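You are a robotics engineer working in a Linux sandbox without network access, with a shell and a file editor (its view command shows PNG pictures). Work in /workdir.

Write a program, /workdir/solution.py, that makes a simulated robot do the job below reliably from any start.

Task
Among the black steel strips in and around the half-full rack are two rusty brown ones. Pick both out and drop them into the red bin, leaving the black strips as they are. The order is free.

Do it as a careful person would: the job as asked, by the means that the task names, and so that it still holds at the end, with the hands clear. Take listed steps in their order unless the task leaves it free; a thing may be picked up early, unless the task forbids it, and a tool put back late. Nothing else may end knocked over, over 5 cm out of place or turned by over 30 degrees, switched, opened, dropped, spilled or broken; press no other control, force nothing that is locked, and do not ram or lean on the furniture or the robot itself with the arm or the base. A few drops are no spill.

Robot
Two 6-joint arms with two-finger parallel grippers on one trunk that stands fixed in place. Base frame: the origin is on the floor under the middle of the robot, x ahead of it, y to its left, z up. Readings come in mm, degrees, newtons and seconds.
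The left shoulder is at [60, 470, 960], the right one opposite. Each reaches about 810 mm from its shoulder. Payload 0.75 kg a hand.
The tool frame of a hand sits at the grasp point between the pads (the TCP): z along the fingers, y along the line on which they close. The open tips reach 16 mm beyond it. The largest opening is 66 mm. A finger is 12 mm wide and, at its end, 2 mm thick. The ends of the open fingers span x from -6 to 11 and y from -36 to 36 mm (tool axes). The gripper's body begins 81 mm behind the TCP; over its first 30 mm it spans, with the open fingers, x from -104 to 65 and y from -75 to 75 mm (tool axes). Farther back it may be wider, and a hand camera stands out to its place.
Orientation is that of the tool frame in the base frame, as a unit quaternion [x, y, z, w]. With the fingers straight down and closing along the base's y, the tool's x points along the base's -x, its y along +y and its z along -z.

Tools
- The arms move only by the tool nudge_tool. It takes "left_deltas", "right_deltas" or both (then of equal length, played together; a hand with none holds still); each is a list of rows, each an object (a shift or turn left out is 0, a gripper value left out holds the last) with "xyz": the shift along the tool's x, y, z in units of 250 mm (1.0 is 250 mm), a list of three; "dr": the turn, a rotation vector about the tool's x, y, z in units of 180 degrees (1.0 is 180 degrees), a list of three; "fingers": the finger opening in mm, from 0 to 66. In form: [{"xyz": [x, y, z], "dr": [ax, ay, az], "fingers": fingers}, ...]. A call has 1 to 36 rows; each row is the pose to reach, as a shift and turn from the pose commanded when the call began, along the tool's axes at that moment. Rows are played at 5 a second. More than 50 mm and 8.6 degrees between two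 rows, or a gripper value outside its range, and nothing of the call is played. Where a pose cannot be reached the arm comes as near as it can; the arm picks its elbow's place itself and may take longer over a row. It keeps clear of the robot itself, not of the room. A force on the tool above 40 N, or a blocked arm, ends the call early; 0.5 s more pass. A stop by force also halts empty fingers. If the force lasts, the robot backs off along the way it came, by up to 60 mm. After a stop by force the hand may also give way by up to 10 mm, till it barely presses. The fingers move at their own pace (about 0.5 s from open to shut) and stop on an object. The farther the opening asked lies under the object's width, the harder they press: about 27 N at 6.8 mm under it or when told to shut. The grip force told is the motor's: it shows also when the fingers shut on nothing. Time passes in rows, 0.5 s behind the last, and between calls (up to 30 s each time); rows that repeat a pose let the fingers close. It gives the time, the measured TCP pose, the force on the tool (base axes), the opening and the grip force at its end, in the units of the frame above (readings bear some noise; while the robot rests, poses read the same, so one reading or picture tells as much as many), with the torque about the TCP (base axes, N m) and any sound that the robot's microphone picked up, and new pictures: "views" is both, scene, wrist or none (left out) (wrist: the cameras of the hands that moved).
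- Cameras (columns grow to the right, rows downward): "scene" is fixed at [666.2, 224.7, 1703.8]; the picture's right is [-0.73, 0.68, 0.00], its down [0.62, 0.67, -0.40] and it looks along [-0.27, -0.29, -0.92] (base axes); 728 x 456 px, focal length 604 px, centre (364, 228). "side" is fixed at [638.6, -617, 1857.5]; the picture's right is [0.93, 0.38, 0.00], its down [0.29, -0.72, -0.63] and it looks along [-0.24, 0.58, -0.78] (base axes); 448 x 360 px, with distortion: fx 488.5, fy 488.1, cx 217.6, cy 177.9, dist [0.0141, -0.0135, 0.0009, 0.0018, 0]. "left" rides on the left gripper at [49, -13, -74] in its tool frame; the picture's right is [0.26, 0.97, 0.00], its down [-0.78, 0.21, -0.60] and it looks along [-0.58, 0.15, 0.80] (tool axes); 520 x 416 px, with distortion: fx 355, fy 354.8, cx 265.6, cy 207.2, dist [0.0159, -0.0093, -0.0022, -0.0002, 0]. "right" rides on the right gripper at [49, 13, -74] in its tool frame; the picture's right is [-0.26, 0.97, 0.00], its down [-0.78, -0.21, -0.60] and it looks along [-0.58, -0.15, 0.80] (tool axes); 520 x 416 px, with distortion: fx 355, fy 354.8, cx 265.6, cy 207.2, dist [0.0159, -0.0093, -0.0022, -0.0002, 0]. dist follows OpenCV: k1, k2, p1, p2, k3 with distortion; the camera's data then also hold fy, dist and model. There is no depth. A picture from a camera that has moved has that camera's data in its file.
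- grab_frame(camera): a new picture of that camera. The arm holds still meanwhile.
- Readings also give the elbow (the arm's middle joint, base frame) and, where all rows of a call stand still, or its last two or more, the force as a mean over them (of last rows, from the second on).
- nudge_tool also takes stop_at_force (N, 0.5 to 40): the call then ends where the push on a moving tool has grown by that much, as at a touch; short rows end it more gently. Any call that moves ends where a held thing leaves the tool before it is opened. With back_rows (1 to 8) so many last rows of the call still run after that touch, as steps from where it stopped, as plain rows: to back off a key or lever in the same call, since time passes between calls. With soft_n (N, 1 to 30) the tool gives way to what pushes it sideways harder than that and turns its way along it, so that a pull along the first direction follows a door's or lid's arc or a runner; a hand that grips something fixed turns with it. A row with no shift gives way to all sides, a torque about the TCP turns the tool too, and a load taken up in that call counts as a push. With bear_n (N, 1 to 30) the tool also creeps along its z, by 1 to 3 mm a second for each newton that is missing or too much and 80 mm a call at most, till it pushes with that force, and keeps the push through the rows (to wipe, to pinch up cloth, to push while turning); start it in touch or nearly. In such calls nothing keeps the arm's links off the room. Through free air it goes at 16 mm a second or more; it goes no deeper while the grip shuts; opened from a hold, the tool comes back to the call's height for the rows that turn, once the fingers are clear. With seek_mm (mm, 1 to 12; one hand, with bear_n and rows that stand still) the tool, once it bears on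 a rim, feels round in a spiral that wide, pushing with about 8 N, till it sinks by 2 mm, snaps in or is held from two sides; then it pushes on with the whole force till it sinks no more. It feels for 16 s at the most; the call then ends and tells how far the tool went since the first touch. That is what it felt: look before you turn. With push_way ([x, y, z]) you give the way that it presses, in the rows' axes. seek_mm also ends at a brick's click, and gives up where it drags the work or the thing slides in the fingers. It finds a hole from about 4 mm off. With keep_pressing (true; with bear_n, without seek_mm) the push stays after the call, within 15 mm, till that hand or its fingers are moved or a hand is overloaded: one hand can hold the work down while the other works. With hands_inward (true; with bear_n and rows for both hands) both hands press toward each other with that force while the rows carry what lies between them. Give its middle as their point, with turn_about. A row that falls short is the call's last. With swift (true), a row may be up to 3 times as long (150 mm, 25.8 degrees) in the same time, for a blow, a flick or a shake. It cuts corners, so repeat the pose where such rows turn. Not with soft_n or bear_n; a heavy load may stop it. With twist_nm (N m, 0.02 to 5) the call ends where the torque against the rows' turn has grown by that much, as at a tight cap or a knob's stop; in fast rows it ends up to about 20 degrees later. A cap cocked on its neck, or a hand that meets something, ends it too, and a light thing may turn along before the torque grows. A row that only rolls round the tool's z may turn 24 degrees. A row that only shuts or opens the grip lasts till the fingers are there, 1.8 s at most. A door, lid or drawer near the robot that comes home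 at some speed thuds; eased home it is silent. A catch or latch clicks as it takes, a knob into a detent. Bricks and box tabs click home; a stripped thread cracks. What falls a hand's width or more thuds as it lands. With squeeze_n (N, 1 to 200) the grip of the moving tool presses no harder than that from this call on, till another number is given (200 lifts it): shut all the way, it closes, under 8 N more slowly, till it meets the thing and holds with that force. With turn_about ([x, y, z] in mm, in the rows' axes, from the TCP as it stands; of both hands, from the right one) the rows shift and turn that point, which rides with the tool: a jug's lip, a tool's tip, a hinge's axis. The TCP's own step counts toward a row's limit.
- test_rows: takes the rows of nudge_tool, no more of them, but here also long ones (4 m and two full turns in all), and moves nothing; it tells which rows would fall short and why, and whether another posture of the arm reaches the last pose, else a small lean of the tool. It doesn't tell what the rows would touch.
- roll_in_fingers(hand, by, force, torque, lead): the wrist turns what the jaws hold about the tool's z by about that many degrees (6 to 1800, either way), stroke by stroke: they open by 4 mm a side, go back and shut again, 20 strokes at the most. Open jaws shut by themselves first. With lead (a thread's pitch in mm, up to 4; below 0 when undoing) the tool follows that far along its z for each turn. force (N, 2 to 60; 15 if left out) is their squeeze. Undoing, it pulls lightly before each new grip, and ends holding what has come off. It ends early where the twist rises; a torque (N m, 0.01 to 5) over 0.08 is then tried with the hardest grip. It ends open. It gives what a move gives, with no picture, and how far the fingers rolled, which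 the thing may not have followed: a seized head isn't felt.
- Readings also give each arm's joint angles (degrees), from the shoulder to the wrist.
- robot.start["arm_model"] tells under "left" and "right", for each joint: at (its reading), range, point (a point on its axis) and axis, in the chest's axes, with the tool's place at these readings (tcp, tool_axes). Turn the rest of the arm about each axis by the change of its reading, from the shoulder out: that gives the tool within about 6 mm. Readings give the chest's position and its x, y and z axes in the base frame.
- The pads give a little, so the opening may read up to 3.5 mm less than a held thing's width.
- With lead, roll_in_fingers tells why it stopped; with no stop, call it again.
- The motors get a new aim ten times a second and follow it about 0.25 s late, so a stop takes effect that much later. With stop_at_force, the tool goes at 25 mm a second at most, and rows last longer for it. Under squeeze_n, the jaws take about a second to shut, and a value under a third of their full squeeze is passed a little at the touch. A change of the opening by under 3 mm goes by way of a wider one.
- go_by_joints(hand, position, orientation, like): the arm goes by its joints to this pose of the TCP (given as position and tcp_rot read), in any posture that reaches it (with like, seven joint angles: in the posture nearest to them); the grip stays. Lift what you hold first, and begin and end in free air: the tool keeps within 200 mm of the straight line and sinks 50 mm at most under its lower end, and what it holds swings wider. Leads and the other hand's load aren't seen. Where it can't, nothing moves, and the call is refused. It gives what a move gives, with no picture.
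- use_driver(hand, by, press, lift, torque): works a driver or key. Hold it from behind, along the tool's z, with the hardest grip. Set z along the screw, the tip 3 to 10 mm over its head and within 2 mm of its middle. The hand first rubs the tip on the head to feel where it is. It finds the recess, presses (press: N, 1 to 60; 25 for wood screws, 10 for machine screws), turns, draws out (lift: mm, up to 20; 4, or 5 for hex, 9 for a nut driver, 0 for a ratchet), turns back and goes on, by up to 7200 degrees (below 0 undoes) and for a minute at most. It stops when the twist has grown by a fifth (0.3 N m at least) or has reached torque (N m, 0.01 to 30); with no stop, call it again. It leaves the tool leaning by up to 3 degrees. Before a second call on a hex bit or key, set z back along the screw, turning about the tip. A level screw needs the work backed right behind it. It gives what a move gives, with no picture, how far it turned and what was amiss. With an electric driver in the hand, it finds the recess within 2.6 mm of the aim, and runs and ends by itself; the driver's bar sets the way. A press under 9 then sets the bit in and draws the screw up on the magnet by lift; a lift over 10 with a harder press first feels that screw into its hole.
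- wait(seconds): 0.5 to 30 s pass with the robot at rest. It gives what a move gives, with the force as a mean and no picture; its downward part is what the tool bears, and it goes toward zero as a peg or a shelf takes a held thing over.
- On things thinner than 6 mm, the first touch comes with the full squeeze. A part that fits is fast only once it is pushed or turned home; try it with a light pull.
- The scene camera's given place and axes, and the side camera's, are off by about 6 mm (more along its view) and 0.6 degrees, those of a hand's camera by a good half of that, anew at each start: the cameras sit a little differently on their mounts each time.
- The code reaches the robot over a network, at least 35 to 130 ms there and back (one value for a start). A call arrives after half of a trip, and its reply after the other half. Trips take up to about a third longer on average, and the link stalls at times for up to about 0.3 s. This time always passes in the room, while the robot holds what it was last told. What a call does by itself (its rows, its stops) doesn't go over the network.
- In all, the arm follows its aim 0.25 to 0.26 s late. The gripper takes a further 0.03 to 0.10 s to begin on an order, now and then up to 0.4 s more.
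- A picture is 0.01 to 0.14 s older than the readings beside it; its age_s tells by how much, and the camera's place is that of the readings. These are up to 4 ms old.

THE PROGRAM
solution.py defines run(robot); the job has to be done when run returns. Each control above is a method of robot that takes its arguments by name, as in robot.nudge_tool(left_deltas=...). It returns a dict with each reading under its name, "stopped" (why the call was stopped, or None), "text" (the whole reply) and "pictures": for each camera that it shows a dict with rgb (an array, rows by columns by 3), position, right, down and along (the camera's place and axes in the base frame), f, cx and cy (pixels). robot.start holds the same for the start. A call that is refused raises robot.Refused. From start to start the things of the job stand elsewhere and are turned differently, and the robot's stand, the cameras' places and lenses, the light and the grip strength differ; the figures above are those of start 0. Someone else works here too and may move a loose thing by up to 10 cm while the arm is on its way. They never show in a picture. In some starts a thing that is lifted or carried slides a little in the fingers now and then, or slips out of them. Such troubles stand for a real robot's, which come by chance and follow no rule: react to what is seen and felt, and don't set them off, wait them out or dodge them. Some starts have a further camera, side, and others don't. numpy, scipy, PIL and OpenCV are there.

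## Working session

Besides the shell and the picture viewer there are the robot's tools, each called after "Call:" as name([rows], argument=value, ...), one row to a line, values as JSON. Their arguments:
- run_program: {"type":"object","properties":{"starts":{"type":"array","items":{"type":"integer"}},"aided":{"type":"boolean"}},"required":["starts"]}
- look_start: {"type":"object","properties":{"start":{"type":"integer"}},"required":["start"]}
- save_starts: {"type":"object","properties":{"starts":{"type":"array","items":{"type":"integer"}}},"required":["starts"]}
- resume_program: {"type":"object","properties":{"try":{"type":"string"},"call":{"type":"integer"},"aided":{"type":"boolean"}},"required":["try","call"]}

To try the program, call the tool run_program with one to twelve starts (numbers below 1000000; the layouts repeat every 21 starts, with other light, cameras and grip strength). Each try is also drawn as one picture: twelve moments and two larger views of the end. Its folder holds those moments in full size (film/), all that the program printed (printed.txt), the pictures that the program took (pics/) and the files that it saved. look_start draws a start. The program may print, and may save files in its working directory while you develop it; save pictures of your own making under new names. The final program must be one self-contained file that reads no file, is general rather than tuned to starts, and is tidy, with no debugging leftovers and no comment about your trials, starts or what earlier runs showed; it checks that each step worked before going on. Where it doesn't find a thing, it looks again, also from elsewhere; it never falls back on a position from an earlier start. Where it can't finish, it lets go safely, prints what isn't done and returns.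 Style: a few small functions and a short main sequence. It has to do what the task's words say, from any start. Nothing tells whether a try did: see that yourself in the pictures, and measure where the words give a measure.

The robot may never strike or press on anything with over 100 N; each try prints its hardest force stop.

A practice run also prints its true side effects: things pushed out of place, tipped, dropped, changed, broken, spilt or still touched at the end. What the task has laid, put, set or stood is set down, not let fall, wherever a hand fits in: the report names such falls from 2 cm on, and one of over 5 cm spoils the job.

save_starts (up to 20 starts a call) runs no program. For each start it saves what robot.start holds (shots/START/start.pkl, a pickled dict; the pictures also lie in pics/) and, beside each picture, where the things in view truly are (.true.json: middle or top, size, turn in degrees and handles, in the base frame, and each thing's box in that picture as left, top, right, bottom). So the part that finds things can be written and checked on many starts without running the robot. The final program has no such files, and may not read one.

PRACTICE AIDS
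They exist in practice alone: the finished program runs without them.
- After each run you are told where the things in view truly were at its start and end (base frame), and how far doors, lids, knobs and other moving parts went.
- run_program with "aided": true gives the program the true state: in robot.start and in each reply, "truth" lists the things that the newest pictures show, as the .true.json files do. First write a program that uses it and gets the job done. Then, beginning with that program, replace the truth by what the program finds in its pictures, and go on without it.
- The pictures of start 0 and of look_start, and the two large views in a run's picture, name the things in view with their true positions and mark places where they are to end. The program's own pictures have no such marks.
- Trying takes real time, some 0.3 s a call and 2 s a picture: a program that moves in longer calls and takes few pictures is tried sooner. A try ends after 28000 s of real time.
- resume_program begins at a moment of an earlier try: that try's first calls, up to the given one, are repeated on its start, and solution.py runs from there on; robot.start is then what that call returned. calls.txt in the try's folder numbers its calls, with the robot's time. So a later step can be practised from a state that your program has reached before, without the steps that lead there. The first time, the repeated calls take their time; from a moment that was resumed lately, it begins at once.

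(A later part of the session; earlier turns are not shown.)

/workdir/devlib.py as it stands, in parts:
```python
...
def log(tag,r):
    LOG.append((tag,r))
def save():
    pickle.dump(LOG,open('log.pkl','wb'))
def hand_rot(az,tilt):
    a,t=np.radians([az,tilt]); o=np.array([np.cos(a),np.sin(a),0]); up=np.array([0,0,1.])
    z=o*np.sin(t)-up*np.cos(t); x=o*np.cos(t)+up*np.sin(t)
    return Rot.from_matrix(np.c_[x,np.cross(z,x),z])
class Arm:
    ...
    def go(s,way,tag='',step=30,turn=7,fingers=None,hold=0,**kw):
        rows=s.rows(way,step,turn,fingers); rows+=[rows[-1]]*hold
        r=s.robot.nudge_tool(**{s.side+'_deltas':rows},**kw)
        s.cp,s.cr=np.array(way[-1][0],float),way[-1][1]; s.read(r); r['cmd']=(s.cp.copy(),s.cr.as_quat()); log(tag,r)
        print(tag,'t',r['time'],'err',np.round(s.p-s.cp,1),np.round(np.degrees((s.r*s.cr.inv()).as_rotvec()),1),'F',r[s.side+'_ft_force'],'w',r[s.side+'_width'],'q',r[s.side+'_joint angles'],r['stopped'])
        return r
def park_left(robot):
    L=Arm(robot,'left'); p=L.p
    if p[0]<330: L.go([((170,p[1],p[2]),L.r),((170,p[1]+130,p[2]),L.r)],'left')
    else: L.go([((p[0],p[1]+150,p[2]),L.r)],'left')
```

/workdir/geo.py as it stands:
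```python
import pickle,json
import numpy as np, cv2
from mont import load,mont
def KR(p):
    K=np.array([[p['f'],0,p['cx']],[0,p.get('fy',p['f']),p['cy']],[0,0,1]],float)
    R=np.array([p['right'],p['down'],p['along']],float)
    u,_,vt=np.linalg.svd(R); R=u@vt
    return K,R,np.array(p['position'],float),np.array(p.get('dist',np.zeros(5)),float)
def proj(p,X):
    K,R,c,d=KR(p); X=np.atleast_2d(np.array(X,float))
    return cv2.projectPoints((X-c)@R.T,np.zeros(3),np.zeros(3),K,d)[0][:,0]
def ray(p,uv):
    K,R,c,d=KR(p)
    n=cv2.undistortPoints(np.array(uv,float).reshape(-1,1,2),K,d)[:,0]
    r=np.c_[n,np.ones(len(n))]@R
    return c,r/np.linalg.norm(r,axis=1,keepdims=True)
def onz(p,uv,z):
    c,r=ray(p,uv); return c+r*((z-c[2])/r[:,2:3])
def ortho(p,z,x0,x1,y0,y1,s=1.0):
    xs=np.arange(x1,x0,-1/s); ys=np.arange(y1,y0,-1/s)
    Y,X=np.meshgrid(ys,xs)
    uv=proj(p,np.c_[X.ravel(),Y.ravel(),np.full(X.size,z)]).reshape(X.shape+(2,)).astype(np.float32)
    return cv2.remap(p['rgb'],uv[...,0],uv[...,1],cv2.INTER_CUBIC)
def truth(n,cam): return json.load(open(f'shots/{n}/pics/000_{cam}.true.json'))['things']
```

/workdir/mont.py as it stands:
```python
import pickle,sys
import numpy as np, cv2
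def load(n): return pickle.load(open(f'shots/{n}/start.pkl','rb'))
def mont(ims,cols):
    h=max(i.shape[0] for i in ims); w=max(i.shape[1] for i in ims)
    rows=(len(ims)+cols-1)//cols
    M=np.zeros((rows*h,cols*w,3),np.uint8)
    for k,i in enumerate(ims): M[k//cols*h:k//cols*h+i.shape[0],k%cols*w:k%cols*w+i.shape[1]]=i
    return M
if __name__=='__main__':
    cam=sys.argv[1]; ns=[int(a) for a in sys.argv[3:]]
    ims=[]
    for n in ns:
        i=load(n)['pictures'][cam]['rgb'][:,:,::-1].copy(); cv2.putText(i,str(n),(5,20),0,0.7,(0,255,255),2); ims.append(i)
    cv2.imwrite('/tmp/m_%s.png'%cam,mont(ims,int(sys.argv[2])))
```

```bash
cd /workdir; ls runs/003_start0 runs/003_start0/pics | head -60; head -c 4500 runs/003_start0/printed.txt; cat runs/003_start0/calls.txt | head -5
```

```text
runs/003_start0:
calls.txt
film
film.png
log.pkl
pics
printed.txt
solution.py

runs/003_start0/pics:
000_left.json
000_left.png
000_right.json
000_right.png
000_scene.json
000_scene.png
000_side.json
000_side.png
002_right.json
002_right.png
002_scene.json
002_scene.png
003_right.json
003_right.png
004_right.json
004_right.png
004_scene.json
004_scene.png
005_right.json
005_right.png
006_right.json
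006_right.png
006_scene.json
006_scene.png
007_right.json
007_right.png
008_right.json
008_right.png
009_right.json
009_right.png
010_right.json
010_right.png
011_right.json
011_right.png
012_right.json
012_right.png
014_right.json
014_right.png
015_right.json
015_right.png
016_right.json
016_right.png
017_right.json
017_right.png
018_right.json
018_right.png
019_right.json
019_right.png
021_right.json
021_right.png
/workdir/runs/003_start0
dict_keys(['stopped', 'text', 'time', 'left_position', 'left_tcp_rot', 'left_ft_force', 'left_ft_torque', 'left_width', 'left_finger_force', 'left_joint angles', 'left_elbow', 'right_position', 'right_tcp_rot', 'right_ft_force', 'right_ft_torque', 'right_width', 'right_finger_force', 'right_joint angles', 'right_elbow', 'chest position', 'chest axes', 'truth', 'pictures', 'arm_model'])
[{'name': 'rusty strip', 'centre': [360.0, 82.0, 788.0], 'size': [85.0, 4.0, 2.0], 'yaw': 67.0, 'tilt': 90, 'foot_top_z': [745.0, 830.0]}, {'name': 'reject bin', 'centre': [606.0, 101.0, 802.0], 'size': [150.0, 235.0, 125.0], 'yaw': -8.0, 'tilt': 0, 'foot_top_z': [740.0, 865.0], 'handles': [[589.0, -12.0, 805.0]]}, {'name': 'rusty strip', 'centre': [363.0, -48.0, 788.0], 'size': [85.0, 4.0, 2.0], 'yaw': 127.0, 'tilt': 90, 'foot_top_z': [745.0, 830.0]}, {'name': 'racked strip', 'centre': [322.0, -82.0, 788.0], 'size': [85.0, 4.0, 2.0], 'yaw': 154.0, 'tilt': 90, 'foot_top_z': [745.0, 830.0]}, {'
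left t 2.2 err [ 1.3 -3.8 -1.5] [-0.1 -0.1  0. ] F [4.9, -10.5, 5.5] w 65.9 q [60.3, -24.0, 0.0, 100.7, 0.1, 103.1, 59.9] None
survey t 6.0 err [ 2.   1.4 -7.5] [-0.8  1.1  0.2] F [10.2, 12.8, 3.6] w 65.9 q [55.7, 8.0, 0.0, 89.2, 6.6, 65.0, 161.7] None
time: 6.0
left_position: [170.7, 276.1, 1127.2]
left_tcp_rot: [0.003, 1.0, -0.001, 0.0]
left_ft_force: [3.9, -9.0, 3.9]
left_ft_torque: [-0.23, -0.22, 0.08]
left_width: 65.9
left_finger_force: 0.0
left_joint angles: [60.2, -24.2, 0.0, 100.9, 0.1, 103.3, 59.9]
left_elbow: [26.0, 530.1, 1257.9]
right_position: [302.0, -78.6, 1022.5]
right_tcp_rot: [0.798, 0.58, 0.129, -0.102]
right_ft_force: [10.2, 12.8, 3.6]
right_ft_torque: [-0.25, 0.33, 0.01]
right_width: 65.9
right_finger_force: 0.0
right_joint angles: [55.7, 8.0, 0.0, 89.2, 6.6, 65.0, 161.7]
right_elbow: [117.1, -386.9, 1249.0]
right joints allow a turn about the tool's z of: [10.0, -330.0]
chest position: [-0.0, -0.1, 960.0]
chest axes: [[1.0, 0.0, 0.0], [0.0, 1.0, 0.0], [0.0, 0.0, 1.0]]
B100 t 7.6 err [-3.5 -2.   4.3] [0.1 0.  0.1] F [-9.6, -11.5, 0.1] w 65.9 q [52.4, 21.4, 0.0, 87.2, 7.0, 52.2, 160.8] None
B40 t 9.0 err [0.  1.1 7.4] [ 0.5 -0.4  0.3] F [2.1, 3.6, 6.3] w 18.1 q [52.3, 26.3, 0.0, 91.2, 7.9, 42.8, 159.2] None
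A100 t 10.9 err [-0.2 -1.6  3.7] [ 0.2 -0.2 -0.1] F [-12.9, -23.5, -4.7] w 18.1 q [59.9, 46.8, 0.0, 43.4, 5.1, 70.1, 165.0] None
A40 t 12.3 err [1.7 0.7 7. ] [ 0.3 -0.4 -0.2] F [2.7, 4.8, 6.1] w 18.1 q [60.0, 48.9, 0.0, 50.3, 5.2, 60.9, 164.3] None
d[3, 0, 0] t 13.3 err [-0.9  0.6  3.3] [ 0.2 -0.3  0. ] F [-14.1, -22.8, -1.0] w 18.1 q [59.9, 49.4, 0.0, 50.1, 5.3, 60.8, 164.0] None
d[6, 0, 0] t 14.3 err [-0.9  0.5  2.7] [ 0.2 -0.3  0. ] F [-14.9, -24.4, -1.1] w 18.1 q [59.6, 49.8, 0.0, 49.4, 5.4, 61.2, 163.8] None
d[9, 0, 0] t 15.3 err [-0.8  0.8  3.2] [ 0.2 -0.3  0. ] F [-14.0, -24.0, -1.3] w 18.1 q [59.4, 50.4, 0.0, 48.2, 5.4, 61.8, 163.6] None
d[6, 0, 0] t 16.3 err [1.7 0.  1.3] [-0.1 -0.1 -0. ] F [6.8, 10.3, 4.7] w 18.1 q [59.4, 50.4, 0.0, 48.5, 5.4, 61.8, 163.6] None
d[3, 0, 0] t 17.3 err [ 1.6 -0.9 -4.1] [-0.5  0.2  0. ] F [9.4, 13.5, 3.0] w 18.1 q [59.6, 50.4, 0.0, 49.4, 5.4, 61.3, 163.7] None
d[0, 0, 0] t 18.3 err [ 0.5 -0.2 -7.7] [-0.7  0.3 -0.1] F [9.2, 13.7, 1.4] w 18.1 q [59.9, 50.4, 0.0, 50.0, 5.4, 60.9, 164.1] None
d[0, 3, 0] t 19.3 err [ 0.3 -0.7 -3.7] [-0.2  0.1 -0.1] F [-9.4, -17.9, -2.6] w 18.1 q [60.1, 50.4, 0.0, 49.3, 5.3, 61.2, 164.3] None
d[0, 6, 0] t 20.3 err [ 0.8 -0.3  4. ] [ 0.2 -0.2 -0.1] F [-13.0, -22.4, -0.5] w 18.1 q [60.2, 50.4, 0.0, 48.0, 5.2, 61.9, 164.6] None
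d[0, 3, 0] t 21.2 err [0.2 1.1 0.3] [-0.1  0.  -0.1] F [6.1, 11.6, 5.1] w 18.1 q [60.2, 50.5, 0.0, 48.6, 5.2, 61.7, 164.6] None
d[0, 0, 0] t 22.2 err [-1.1  0.6 -7.9] [-0.7  0.3  0.1] F [9.6, 18.4, 0.6] w 18.1 q [60.1, 50.5, 0.0, 50.0, 5.2, 61.0, 164.3] None
d[0, 0, 3] t 23.2 err [ -1.    0.4 -10.9] [-0.7  0.3  0.1] F [5.7, 11.8, -1.6] w 18.1 q [60.1, 50.4, 0.0, 50.0, 5.2, 61.0, 164.3] None
d[0, 0, 6] t 24.2 err [ -1.6  -0.4 -14. ] [-1.   0.5 -0. ] F [1.9, 3.9, -3.9] w 18.1 q [60.1, 50.4, 0.0, 50.0, 5.2, 61.3, 164.3] None
d[0, 0, 3] t 25.2 err [ -1.6  -0.4 -10.8] [-1.   0.5 -0. ] F [9.9, 18.8, 0.4] w 18.1 q [60.1, 50.4, 0.0, 50.0, 5.2, 61.3, 164.3] None
d[0, 0, 0] t 26.2 err [-1.2 -0.1 -9.1] [-0.9  0.3 -0.1] F [9.6, 19.1, 0.8] w 18.1 q [60.1, 50.4, 0.0, 50.3, 5.3, 60.8, 164.3] None
1 2.2 s nudge_tool
2 6.0 s nudge_tool
3 7.6 s nudge_tool
4 9.0 s nudge_tool
5 10.9 s nudge_tool
```

View /workdir/runs/003_start0/film.png

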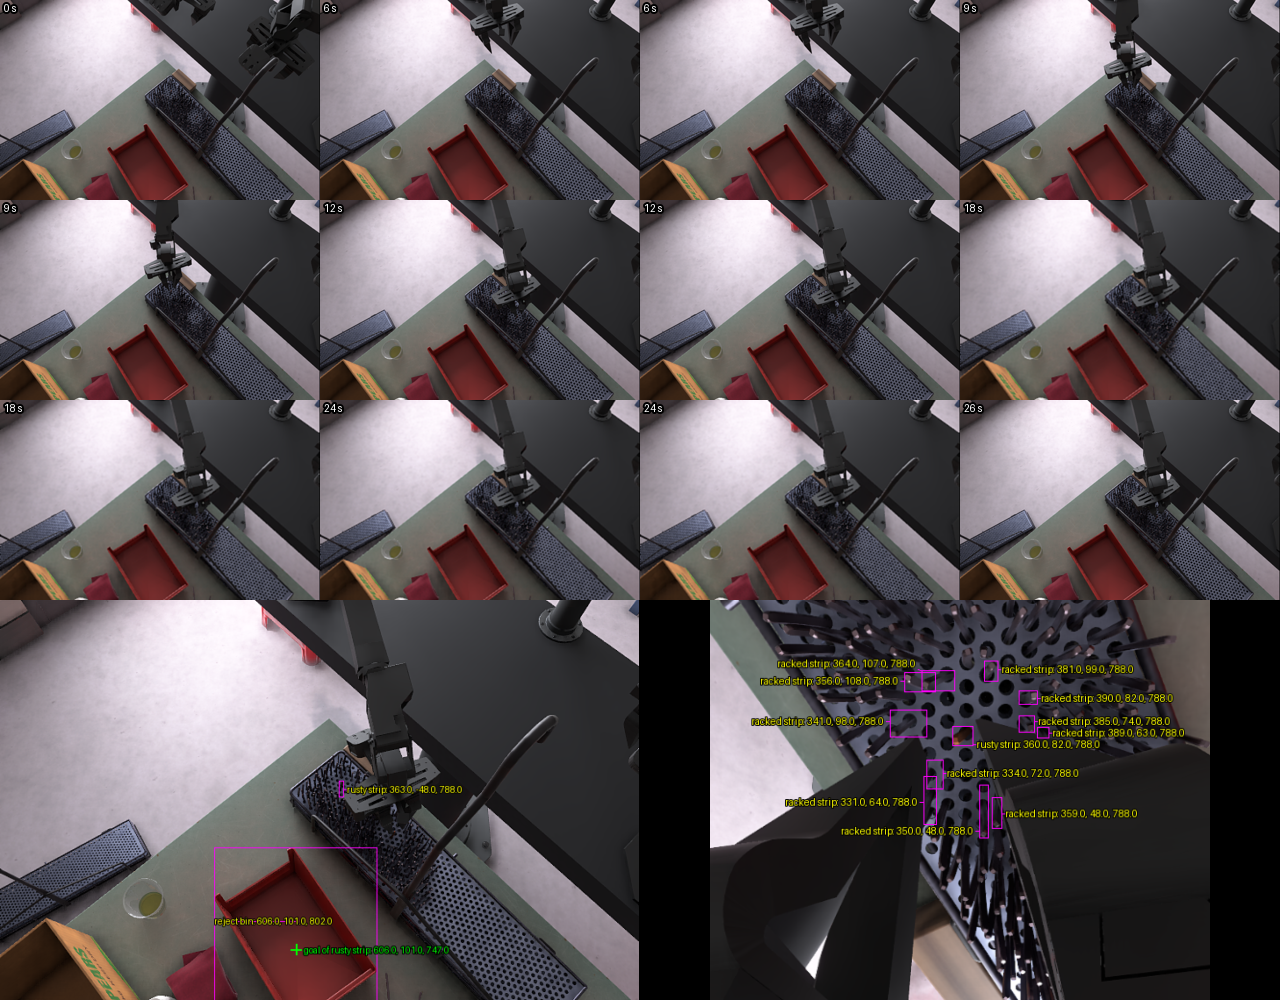

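```bash
cd /workdir; cat > showlog.py <<'E'
import sys,pickle
from geo import *
def getlog(d): return pickle.load(open(d+'/log.pkl','rb'))
if __name__=='__main__':
    L=getlog(sys.argv[1]); cols=int(sys.argv[2]); sc=float(sys.argv[3]); tags=sys.argv[4:]
    ims=[]
    for k,(t,r) in enumerate(L):
        if 'right' in r.get('pictures',{}) and (not tags or any(t.startswith(a) for a in tags) or str(k) in tags):
            i=cv2.resize(r['pictures']['right']['rgb'][:,:,::-1],None,fx=sc,fy=sc,interpolation=cv2.INTER_AREA if sc<1 else cv2.INTER_CUBIC); cv2.putText(i,'%d %s'%(k,t),(5,15),0,0.5,(0,255,255),1); ims.append(i)
    cv2.imwrite('/tmp/o.png',mont(ims,cols))
E
python3 showlog.py runs/003_start0 3 1.2 survey B A 7
```

```text
(no output)
```

View /tmp/o.png

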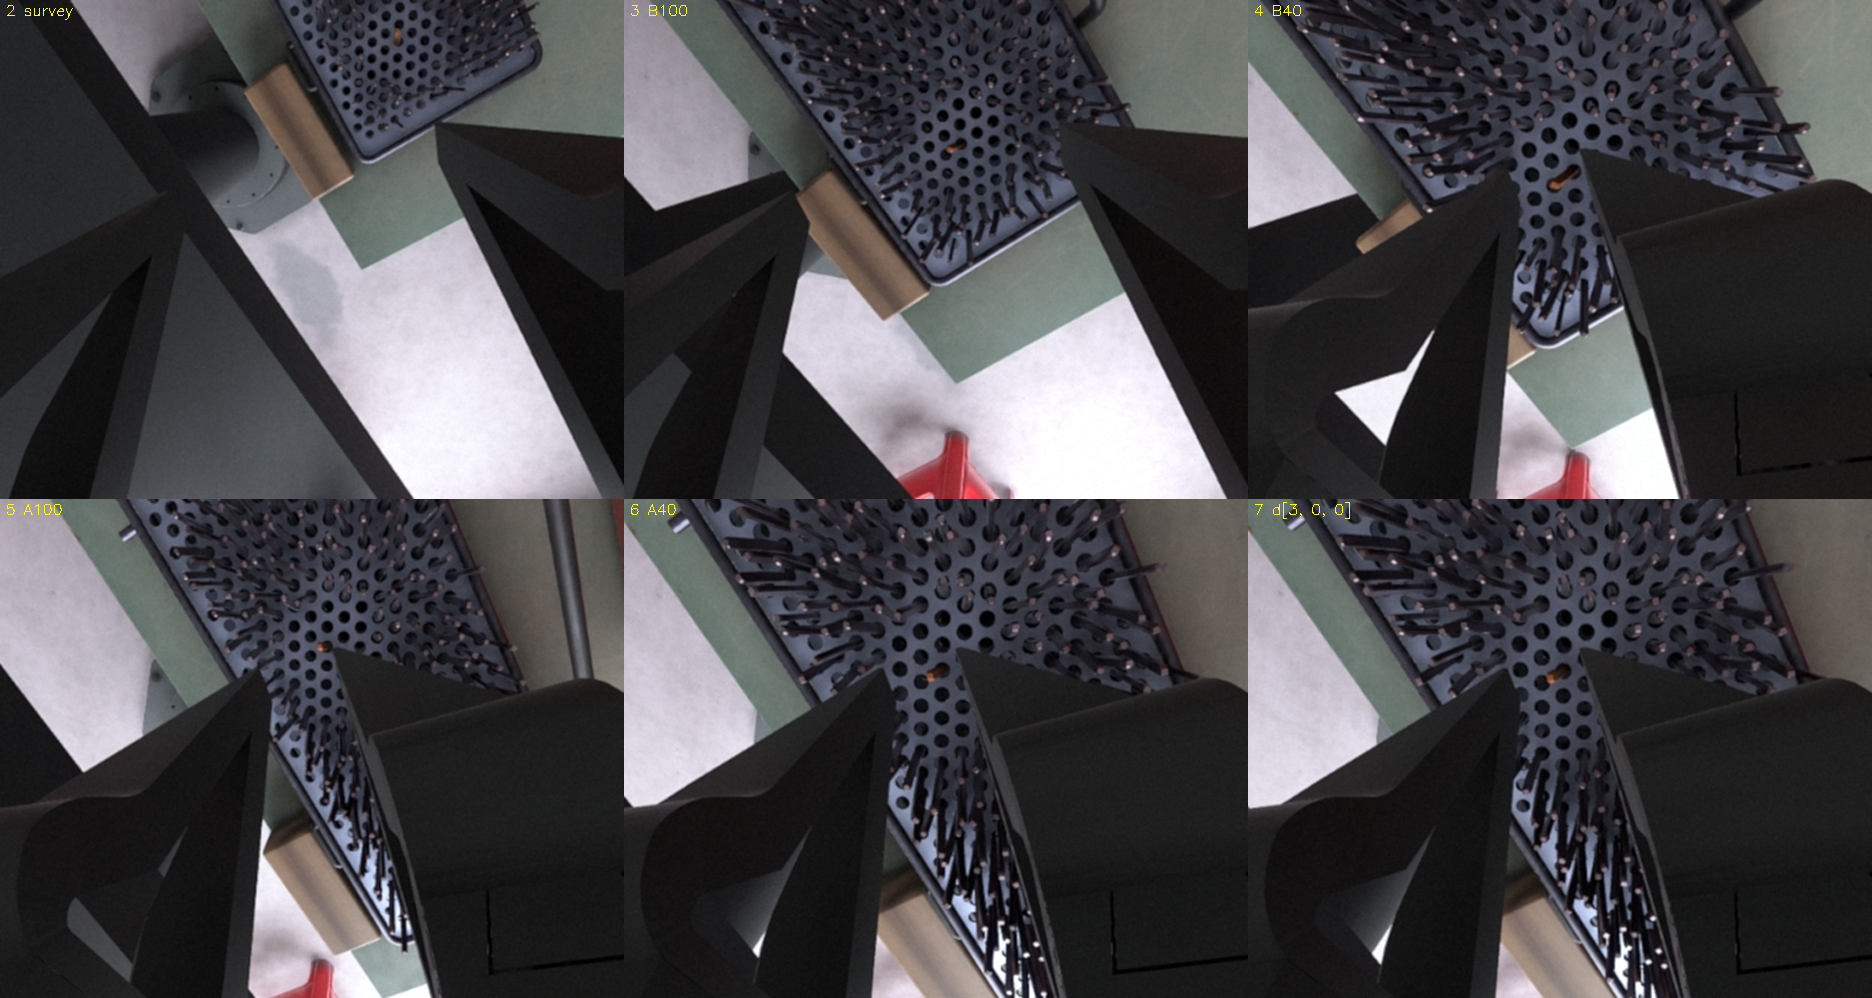

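```bash
cd /workdir; cat > lat.py <<'E'
import numpy as np, cv2
from scipy.spatial.transform import Rotation as Rot
from scipy.optimize import least_squares
from scipy import ndimage as ndi
PITCH=10.0; PLATE_Z=800.
class View:
    def __init__(s,p):
        s.rgb=p['rgb']; s.pos=np.array(p['position'],float)
        s.K=np.array([[p['f'],0,p['cx']],[0,p.get('fy',p['f']),p['cy']],[0,0,1]],float)
        s.dist=np.array(p.get('dist',np.zeros(5)),float)
        s.rot=Rot.from_matrix(np.array([p['right'],p['down'],p['along']],float).T)
    def project(s,X):
        q=s.rot.inv().apply(np.reshape(X,(-1,3))-s.pos)
        x,y=q[:,0]/q[:,2],q[:,1]/q[:,2]; r2=x*x+y*y; k1,k2,p1,p2,k3=s.dist
        g=1+r2*(k1+r2*(k2+r2*k3))
        return np.c_[x*g+2*p1*x*y+p2*(r2+2*x*x),y*g+p1*(r2+2*y*y)+2*p2*x*y]*[s.K[0,0],s.K[1,1]]+s.K[:2,2]
    def rays(s,uv):
        n=cv2.undistortPoints(np.array(uv,float).reshape(-1,1,2),s.K,s.dist)[:,0]
        return s.rot.apply(np.c_[n,np.ones(len(n))])
    def on_level(s,uv,z):
        r=s.rays(uv); return s.pos+r*((z-s.pos[2])/r[:,2:])
    def plan(s,c,z,half,scale):
        t=np.arange(-half*scale,half*scale+1)/scale
        X,Y=np.meshgrid(c[0]+t,c[1]+t)
        uv=s.project(np.c_[X.ravel(),Y.ravel(),np.full(X.size,z)]).reshape(X.shape+(2,)).astype(np.float32)
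        return cv2.remap(s.rgb,uv[...,0],uv[...,1],cv2.INTER_LINEAR)
def holes(v,c,half=90,S=3):
    g=v.plan(c,PLATE_Z,half,S).astype(np.float32).mean(2)
    g=np.log(g+12)
    t=np.arange(-5*S,5*S+1)/S; r=np.hypot(*np.meshgrid(t,t))
    T=cv2.GaussianBlur((r>3.0).astype(np.float32),(0,0),0.5*S); M=(r<=5.2).astype(np.float32)
    m=np.nan_to_num(cv2.matchTemplate(g,T,cv2.TM_CCOEFF_NORMED,mask=M),nan=0,posinf=0,neginf=0)
    pk=np.argwhere((m==ndi.maximum_filter(m,5*S))&(m>0.7)&(m<=1))
    out=[]
    for i,j in pk:
        if 0<i<m.shape[0]-1 and 0<j<m.shape[1]-1:
            di=(m[i-1,j]-m[i+1,j])/(2*(m[i-1,j]+m[i+1,j]-2*m[i,j])-1e-9); dj=(m[i,j-1]-m[i,j+1])/(2*(m[i,j-1]+m[i,j+1]-2*m[i,j])-1e-9)
            out.append(((j+dj)/S+5-half,(i+di)/S+5-half,m[i,j]))
    out=np.array(out).reshape(-1,3); return out[:,:2]+c[:2],out[:,2]
BASIS=PITCH*np.array([[1,0],[.5,.75**.5]])
def lattice(P,c):
    D=P[None]-P[:,None]; d=np.linalg.norm(D,axis=2); nb=(d>.75*PITCH)&(d<1.25*PITCH)
    seed=np.argmax(nb.sum(1)-np.linalg.norm(P-c[:2],axis=1)/25)
    near=nb&(d[seed]<20)[:,None]
    z=D[near]@[1,1j]; step=np.abs(z).mean()*np.exp(1j*np.angle((z**6).sum())/6)/PITCH
    q=((P-P[seed])@[1,1j])/step; Q=np.c_[q.real,q.imag]
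    for reach,tol in ((22,3),(32,2),(45,1.5),(65,1.2),(100,1),(150,.7),(150,.6)):
        G=np.round(Q@np.linalg.inv(BASIS))@BASIS
        ok=(np.linalg.norm(Q-G,axis=1)<tol)&(d[seed]<reach)
        if ok.sum()<6: return None
        if reach<40 : H=np.vstack([np.linalg.lstsq(np.c_[P[ok],np.ones(ok.sum())],G[ok],rcond=None)[0].T,[0,0,1]])
        else: H=cv2.findHomography(P[ok]-c[:2],G[ok])[0]@np.array([[1,0,-c[0]],[0,1,-c[1]],[0,0,1]])
        Q=cv2.perspectiveTransform(P[None],H)[0]
    g=(G[ok]@[1,1j])*step/abs(step)
    return P[ok],np.c_[g.real,g.imag]+P[seed]
def solve(v,c,half=90):
    P,sc=holes(v,np.array(c,float),half); r=lattice(P,np.array(c,float))
    if r is None: return None
    P,G=r; uv=v.project(np.c_[P,np.full(len(P),PLATE_Z)]); G=np.c_[G,np.full(len(P),PLATE_Z)]
    import copy; w=copy.copy(v)
    def res(x):
        w.rot=Rot.from_rotvec(x[:3])*v.rot; w.pos=v.pos+x[3:]
        return (w.project(G)-uv).ravel()
    s=least_squares(res,np.zeros(6),loss='soft_l1',f_scale=.5,x_scale=[.01]*3+[1]*3); e=res(s.x)
    return w,G,uv,np.sqrt((e**2).mean()),s.x
E
python3 -c "
from lat import *
from showlog import *
L=getlog('runs/003_start0'); ims=[]
for k,(t,r) in enumerate(L):
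    if k<2: continue
    v=View(r['pictures']['right']); c=(363,-48) if k<5 else (360,82)
    w,G,uv,e,x=solve(v,c)
    tcp=np.array(r['right_position']); tt=w.pos+Rot.from_rotvec(x[:3]).apply(tcp-v.pos)
    d=G[1:]-G[0]; 
    print(t,len(G),round(e,2),np.round(np.degrees(x[:3]),1),'dz tcp',round(tt[2]-tcp[2],1),'cam',round(x[5],1))
    i=v.rgb[:,:,::-1].copy()
    for p in uv: cv2.circle(i,tuple(int(a+.5) for a in p),2,(0,255,0),-1)
    ims.append(i)
cv2.imwrite('/tmp/o.png',mont(ims[:6],3))
zs=[]
for n in list(range(19))+[20,21,22,40,61]:
    s=load(n); A=[t for t in truth(n,'scene')+truth(n,'right') if t['name']=='rusty strip'][0]['centre']
    B=min([t['centre'] for t in truth(n,'scene')+truth(n,'right') if t['name']=='rusty strip'],key=lambda c:c[1])
    try:
        w,G,uv,e,x=solve(View(s['pictures']['scene']),(B[0],B[1]+400))
        if len(G)>80: zs.append(800-x[5]); 
    except Exception as ex: pass
print(np.round(zs),np.median(zs))
"
```

```text
survey 71 0.23 [-3.5  2.9  0.1] dz tcp 16.2 cam 13.9
B100 86 0.32 [-0.6 -0.2 -0. ] dz tcp 12.6 cam 12.5
B40 53 0.42 [-0.1 -0.  -0.1] dz tcp 11.3 cam 11.3
A100 76 0.29 [-0.6 -0.5  0. ] dz tcp 11.0 cam 11.0
A40 55 0.34 [-1.   0.3  0.6] dz tcp 10.8 cam 10.4
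d[3, 0, 0] 56 0.43 [-1.2 -0.4  0.4] dz tcp 10.9 cam 10.7
d[6, 0, 0] 56 0.34 [-0.8  0.1  0.3] dz tcp 10.5 cam 10.2
d[9, 0, 0] 55 0.32 [-0.8  0.1  0.1] dz tcp 10.8 cam 10.6
d[6, 0, 0] 55 0.29 [-1.  -0.1  0.2] dz tcp 10.7 cam 10.4
d[3, 0, 0] 52 0.35 [-0.7  0.2  0.1] dz tcp 10.7 cam 10.4
d[0, 0, 0] 53 0.44 [-0.8  0.1  0.4] dz tcp 10.5 cam 10.2
d[0, 3, 0] 58 0.47 [-1.1  0.1  0.7] dz tcp 10.6 cam 10.3
d[0, 6, 0] 55 0.35 [-0.6 -0.   0.1] dz tcp 10.5 cam 10.3
d[0, 3, 0] 58 0.38 [-0.9 -0.1 -0. ] dz tcp 10.6 cam 10.4
d[0, 0, 0] 49 0.38 [-1.   0.2  0.4] dz tcp 10.8 cam 10.4
d[0, 0, 3] 47 0.38 [-1.1  0.1  0.5] dz tcp 10.8 cam 10.4
d[0, 0, 6] 48 0.38 [-0.6  0.2  0.7] dz tcp 10.6 cam 10.3
d[0, 0, 3] 49 0.4 [-0.8  0.2  0.6] dz tcp 10.6 cam 10.3
d[0, 0, 0] 51 0.41 [-1.   0.2  0.6] dz tcp 10.5 cam 10.0
[804. 785. 786. 790. 784. 793. 789. 789. 790. 794. 791. 789. 795. 792.
 796. 799. 787. 794. 792. 804. 786.] 790.7380600424625
```

View /tmp/o.png

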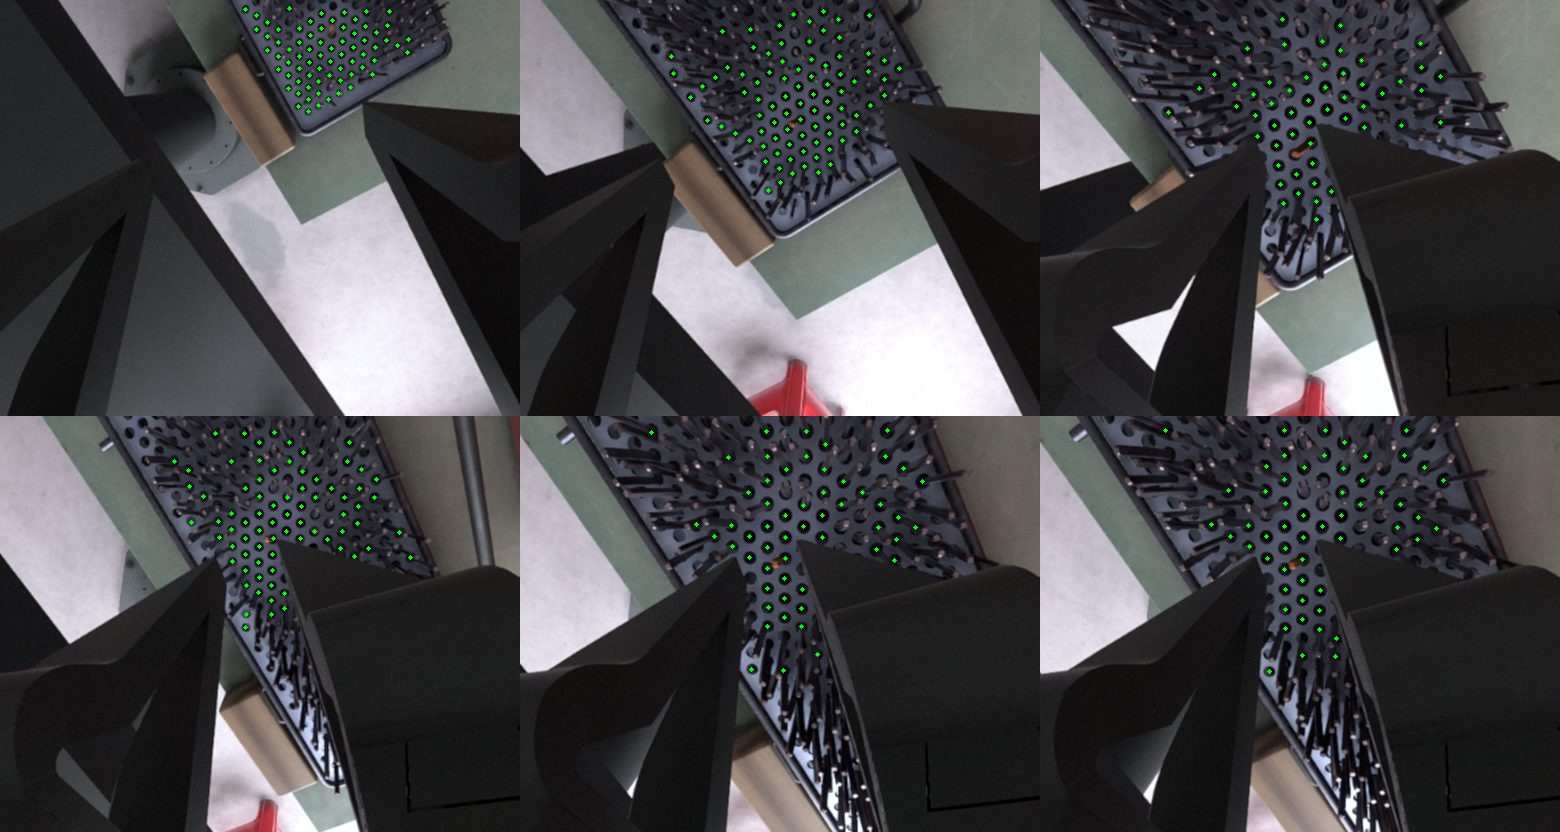

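```bash
cd /workdir; sed -i 's/PLATE_Z=800\./PLATE_Z=790./' lat.py; cat > solution.py <<'E'
import sys,os,json
sys.path.insert(0,'/workdir')
from devlib import *
from lat import *
SH=np.array([60,-470,960.])
def stance(p,tilt=20):
    d=p-SH; az=np.degrees(np.arctan2(d[1],d[0]))+12
    while np.linalg.norm(d-200*hand_rot(az,tilt).apply([0,0,1]))>590 and tilt<70: tilt+=1
    return hand_rot(az,tilt)
def rusty(v,near):
    f=cv2.GaussianBlur(v.rgb.astype(np.float32),(0,0),.7); R,G,B=f.transpose(2,0,1)
    m=((R-B)/(R+B+20)>.2)&(G>B)
    n,lab,st,ce=cv2.connectedComponentsWithStats(m.astype(np.uint8))
    best=None
    for k in range(1,n):
        if 4<=st[k,4]<1500:
            uv=np.argwhere(lab==k)[:,::-1]; P=v.on_level(uv,830); 
            d=np.linalg.norm(P.mean(0)[:2]-near[:2])
            if d<40 and (best is None or d<best[0]):
                r=np.linalg.norm(P[:,:2]-v.pos[:2],axis=1)
                best=d,P[r>r.max()-3].mean(0)
    return None if best is None else best[1]
def measure(R,near):
    v=View(R.last['pictures']['right']); s=solve(v,near[:2])
    w,G,uv,e,x=s; E=Rot.from_rotvec(x[:3]); tcp=w.pos+E.apply(R.p-v.pos)
    tip=rusty(w,near+tcp-R.p)
    print('   n',len(G),'rms %.2f'%e,'E',np.round(np.degrees(x[:3]),1),'dz %.1f'%(tcp[2]-R.p[2]),'tip-tcp',None if tip is None else np.round(tip-tcp,1),'tip',None if tip is None else np.round(tip-tcp+R.p,1))
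    return (None if tip is None else tip-tcp+R.p),E
def rel(R,p,r,tag,**kw):
    return R.go([(R.cp+p-R.p,r*R.r.inv()*R.cr)],tag,**kw)
def run(robot):
    log('start',robot.start)
    try: main(robot)
    finally: save()
def main(robot):
    T=robot.start['truth']; B=min([t['centre'] for t in T if t['name']=='rusty strip'],key=lambda c:c[1]); B=np.array([B[0],B[1],830.]); A=B+[-3,130,0]
    binc=np.array([t['centre'] for t in T if t['name']=='reject bin'][0])
    park_left(robot)
    R=Arm(robot,'right')
    p=B+[30,-120,170]
    R.go([(p,stance(p))],'open',views='wrist')
    R.go([(p,stance(p))],'shut',views='wrist',fingers=0,hold=4)
    for S in (B,A):
        rot=stance(S+[0,0,50]); p=S+[0,0,110]
        R.go([(p,stance(p))],'S110',views='wrist',fingers=20)
        tip,E=measure(R,S)
        rel(R,tip+[0,0,55],E.inv()*rot,'S55',views='wrist',step=15)
        tip,E=measure(R,tip)
        rel(R,tip+[0,0,28],E.inv()*rot,'S28',views='wrist',step=10)
        tip,E=measure(R,tip)
        rel(R,tip+[0,0,8],R.r,'S8',views='wrist',step=6)
        tip,E=measure(R,tip)
        rel(R,tip+[0,0,-8],R.r,'S-8',views='wrist',step=6)
        try: measure(R,tip)
        except Exception as e: print(e)
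        r=rel(R,R.p,R.r,'grip',views='both',fingers=0,hold=4); p0=R.p.copy()
        for k in range(4):
            R.go([(R.cp+[0,0,17],R.cr)],'lift',views='wrist',step=6); print('   moved',np.round(R.p-p0,1),R.last['right_finger_force'])
        p=S+[0,-20,140]; R.go([(p,stance(p))],'up',views='both',step=20)
        q=np.array([binc[0]-20,binc[1]-60,970]); R.go([(q,stance(q))],'bin',views='both',step=20)
        q[2]=900; R.go([(q,stance(q+[0,0,70]))],'low',views='both',step=20)
        R.go([(q,R.cr)],'drop',views='both',fingers=30,hold=4)
        q[2]=970; R.go([(q,stance(q))],'out',views='wrist',fingers=66)
E
```

```text
(no output)
```

Call:
run_program(starts=[0,11], aided=true)

```text
start 0: the program ran to its end; ended at 57 s after 33 calls; force stops 0; side effects: none; picture: runs/004_start0/film.png
truly, at the start (base frame, mm): rusty strip middle [360.0, 82.0, 788.0], turned 67.0 degrees; reject bin middle [606.0, 101.0, 802.0], turned -8.0 degrees; rusty strip middle [363.0, -48.0, 788.0], turned 127.0 degrees; racked strip middle [322.0, -82.0, 788.0], turned 154.0 degrees; racked strip middle [329.0, -91.0, 788.0], turned 42.0 degrees; racked strip middle [322.0, -66.0, 788.0], turned -166.0 degrees; racked strip middle [332.0, -83.0, 788.0], turned 164.0 degrees; racked strip middle [329.0, -75.0, 788.0], turned -34.0 degrees; racked strip middle [338.0, -92.0, 788.0], turned -80.0 degrees; racked strip middle [334.0, -65.0, 788.0], turned 33.0 degrees; racked strip middle [329.0, -57.0, 788.0], turned -40.0 degrees; racked strip middle [339.0, -74.0, 788.0], turned 20.0 degrees; racked strip middle [343.0, -82.0, 788.0], turned 92.0 degrees; racked strip middle [324.0, -47.0, 788.0], turned 91.0 degrees; racked strip middle [348.0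, -91.0, 788.0], turned 109.0 degrees; racked strip middle [344.0, -67.0, 788.0], turned -79.0 degrees
truly, at the end (base frame, mm): rusty strip middle [569.0, 30.0, 745.0], turned -161.0 degrees; reject bin middle [606.0, 101.0, 802.0], turned -8.0 degrees; rusty strip middle [568.0, 17.0, 746.0], turned -159.0 degrees; racked strip middle [417.0, 35.0, 787.0], turned -53.0 degrees; racked strip middle [417.0, 52.0, 788.0], turned 177.0 degrees; racked strip middle [418.0, 16.0, 787.0], turned -23.0 degrees; racked strip middle [418.0, 70.0, 787.0], turned -71.0 degrees; racked strip middle [420.0, 87.0, 787.0], turned -23.0 degrees; racked strip middle [413.0, 42.0, 788.0], turned -110.0 degrees; racked strip middle [413.0, 59.0, 788.0], turned -113.0 degrees; racked strip middle [412.0, 27.0, 787.0], turned -44.0 degrees; racked strip middle [413.0, 77.0, 787.0], turned -36.0 degrees; racked strip middle [420.0, 102.0, 787.0], turned 64.0 degrees; racked strip middle [407.0, 35.0, 788.0], turned 131.0 degrees; racked strip middle [407.0, 52.0, 788.0], turned 167.0 degrees; racked strip middle [408.0, 69.0, 788.0], turned 179.0 degrees
9.4, 22.8, 35.8, 152.5] None
S110 t 34.6 err [ 1.2 -0.6  3.9] [ 0.3 -0.2 -0. ] F [-14.8, -25.0, -5.5] w 20.4 q [59.9, 47.2, 0.0, 40.8, 4.9, 72.2, 165.6] None
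   n 79 rms 0.31 E [-0.5 -0.8  0.1] dz -1.0 tip-tcp [ -11.6    1.5 -112.9] tip [349.6  82.9 831. ]
S55 t 36.1 err [ 2.5 -0.1  5.4] [ 0.1 -0.5  0. ] F [3.5, 5.9, 5.2] w 20.4 q [60.7, 47.5, 0.0, 51.0, 5.6, 62.0, 165.6] None
   n 66 rms 0.41 E [-0.4 -0.5 -0. ] dz 1.6 tip-tcp [ -1.6  -1.6 -59.1] tip [349.3  81.8 828.4]
S28 t 37.6 err [2.5 0.9 8.4] [ 0.3 -0.6 -0.1] F [2.5, 3.0, 5.6] w 20.4 q [60.8, 48.4, 0.0, 54.8, 5.8, 57.0, 165.3] None
   n 48 rms 0.47 E [-0.7 -0.7  0. ] dz 0.7 tip-tcp [ -0.1  -0.7 -30.1] tip [349.2  82.1 829.3]
S8 t 39.1 err [2.4 1.8 7.8] [ 0.4 -0.5 -0.1] F [3.2, 4.4, 6.5] w 20.4 q [60.8, 49.9, 0.0, 56.4, 6.1, 53.9, 164.8] None
   n 43 rms 0.51 E [-1.2 -1.2  0.1] dz 0.5 tip-tcp [-0.2 -0.8 -7.2] tip [348.9  82.2 829.5]
S-8 t 40.5 err [2.3 2.7 9.1] [ 0.6 -0.6 -0.1] F [2.7, 4.4, 5.4] w 20.4 q [60.8, 50.8, 0.0, 57.4, 6.3, 51.9, 164.5] None
   n 35 rms 0.54 E [-1.6  0.1  0. ] dz 0.4 tip-tcp [-0.8 -1.1  6.8] tip [348.   82.  829.6]
grip t 42.3 err [3.2 3.  8.8] [ 0.8 -0.6 -0.1] F [4.3, 7.5, 6.5] w 0.0 q [60.7, 50.8, 0.0, 57.5, 6.6, 51.5, 164.3] None
lift t 43.5 err [ 2.9  1.2 -7.7] [ 0.4 -0.3 -0.1] F [2.7, 2.2, -5.9] w 0.0 q [60.7, 50.8, 0.0, 57.3, 6.6, 52.2, 164.3] None
   moved [-0.3 -1.8  0.5] 24.0
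lift t 44.7 err [  1.   -2.1 -21.7] [-1.1  0.5 -0.1] F [2.5, 2.8, -11.9] w 0.0 q [60.6, 50.8, 0.0, 56.4, 6.4, 54.8, 164.5] None
   moved [-2.2 -5.1  3.5] 23.8
lift t 45.9 err [  0.2  -4.2 -32.5] [-2.   1.1 -0.1] F [6.2, 7.7, -15.2] w 0.0 q [60.6, 50.6, 0.0, 55.3, 6.3, 57.2, 164.9] None
   moved [-3.  -7.2  9.7] 23.9
lift t 47.1 err [ -0.7  -5.5 -42.1] [-2.7  1.6 -0.1] F [7.8, 12.4, -17.9] w 0.0 q [60.6, 50.4, 0.0, 54.1, 6.2, 59.5, 165.1] None
   moved [-3.9 -8.5 17.1] 23.9
up t 48.8 err [ -2.4  -0.2 -24.1] [-1.9  1.3  0.3] F [-0.9, -0.4, -8.8] w 0.0 q [59.2, 43.7, 0.0, 46.2, 5.0, 72.9, 165.6] None
bin t 51.8 err [-2.9  0.  -0.5] [-0.3  0.4  0.1] F [-22.3, -18.0, -1.0] w 0.0 q [40.9, 52.2, 0.0, 40.0, 21.7, 36.3, 153.1] None
low t 53.2 err [-0.2  2.   7.5] [ 0.3 -0.3  0.3] F [3.8, 3.2, 5.7] w 0.0 q [40.9, 55.4, 0.0, 46.2, 29.2, 26.9, 144.5] None
drop t 56.1 err [-0.3  2.5  7.9] [ 0.5 -0.2  0.2] F [-2.0, -1.7, 0.9] w 30.0 q [40.9, 55.4, 0.0, 46.2, 29.7, 26.8, 144.2] None
out t 57.3 err [ -2.    0.4 -33.1] [-1.6  2.3  0.3] F [-0.4, 0.0, -8.1] w 65.9 q [40.8, 55.0, 0.0, 39.8, 22.4, 36.0, 152.7] None

start 11: the program crashed; ended at 10 s after 4 calls; force stops 0; side effects: none; picture: runs/004_start11/film.png
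truly, at the start (base frame, mm): rusty strip middle [310.0, 132.0, 788.0], turned 67.0 degrees; reject bin middle [533.0, 157.0, 802.0], turned -7.0 degrees; rusty strip middle [313.0, 2.0, 788.0], turned 127.0 degrees; racked strip middle [279.0, -41.0, 788.0], turned 42.0 degrees; racked strip middle [288.0, -42.0, 788.0], turned -80.0 degrees; racked strip middle [282.0, -33.0, 788.0], turned 164.0 degrees; racked strip middle [293.0, -32.0, 788.0], turned 92.0 degrees; racked strip middle [272.0, -32.0, 788.0], turned 154.0 degrees; racked strip middle [298.0, -41.0, 788.0], turned 109.0 degrees; racked strip middle [279.0, -25.0, 788.0], turned -34.0 degrees; racked strip middle [289.0, -24.0, 788.0], turned 20.0 degrees; racked strip middle [298.0, -25.0, 788.0], turned -125.0 degrees; racked strip middle [304.0, -33.0, 788.0], turned -1.0 degrees; racked strip middle [307.0, -41.0, 788.0], turned 143.0 degrees; racked strip middle [284.0, -15.0, 788.0], turned 33.0 degrees; racked strip middle [294.0, -17.0, 788.0], turned -79.0 degrees
truly, at the end (base frame, mm): rusty strip middle [310.0, 132.0, 788.0], turned 67.0 degrees; reject bin middle [533.0, 157.0, 802.0], turned -7.0 degrees; rusty strip middle [313.0, 2.0, 788.0], turned 127.0 degrees; racked strip middle [294.0, -17.0, 788.0], turned -79.0 degrees; racked strip middle [298.0, -25.0, 788.0], turned -125.0 degrees; racked strip middle [284.0, 2.0, 788.0], turned 33.0 degrees; racked strip middle [327.0, -24.0, 788.0], turned 157.0 degrees; racked strip middle [294.0, 20.0, 787.0], turned 167.0 degrees; racked strip middle [338.0, -8.0, 788.0], turned -107.0 degrees; racked strip middle [284.0, -15.0, 788.0], turned 33.0 degrees; racked strip middle [310.0, 27.0, 788.0], turned -10.0 degrees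; racked strip middle [289.0, -24.0, 788.0], turned 20.0 degrees; racked strip middle [319.0, 27.0, 788.0], turned -69.0 degrees; racked strip middle [304.0, -33.0, 788.0], turned -1.0 degrees; racked strip middle [334.0, 18.0, 788.0], turned -76.0 degrees; racked strip middle [339.0, 9.0, 788.0], turned -49.0 degrees
left t 2.3 err [ 0.2 -2.7  0.5] [0. 0. 0.] F [5.5, -9.9, 9.1] w 65.9 q [57.6, -25.4, 0.0, 96.2, 0.1, 109.8, 57.5] None
open t 6.4 err [-0.1  2.2 -6.9] [-0.5  0.7  0.4] F [12.4, 14.8, 2.7] w 65.9 q [49.1, 7.4, 0.0, 95.8, 6.1, 58.4, 163.1] None
shut t 8.3 err [-0.1  1.7 -7.2] [-0.5  0.8  0.1] F [10.6, 13.9, 2.8] w 0.0 q [49.1, 7.3, 0.0, 95.9, 6.0, 58.3, 163.4] None
S110 t 9.9 err [-1.  -3.8  3.8] [-0.1  0.1 -0.4] F [-8.6, -16.7, -1.5] w 19.8 q [60.0, 23.9, 0.0, 81.3, 5.7, 55.5, 164.1] None
   n 81 rms 0.33 E [ 3.4  0.6 -0.2] dz 5.6 tip-tcp None tip None
Traceback (most recent call last):
  File "solution.py", line 33, in run
    try: main(robot)
         ~~~~^^^^^^^
  File "solution.py", line 47, in main
    rel(R,tip+[0,0,55],E.inv()*rot,'S55',views='wrist',step=15)
          ~~~^~~~~~~~~
TypeError: unsupported operand type(s) for +: 'NoneType' and 'list'
```

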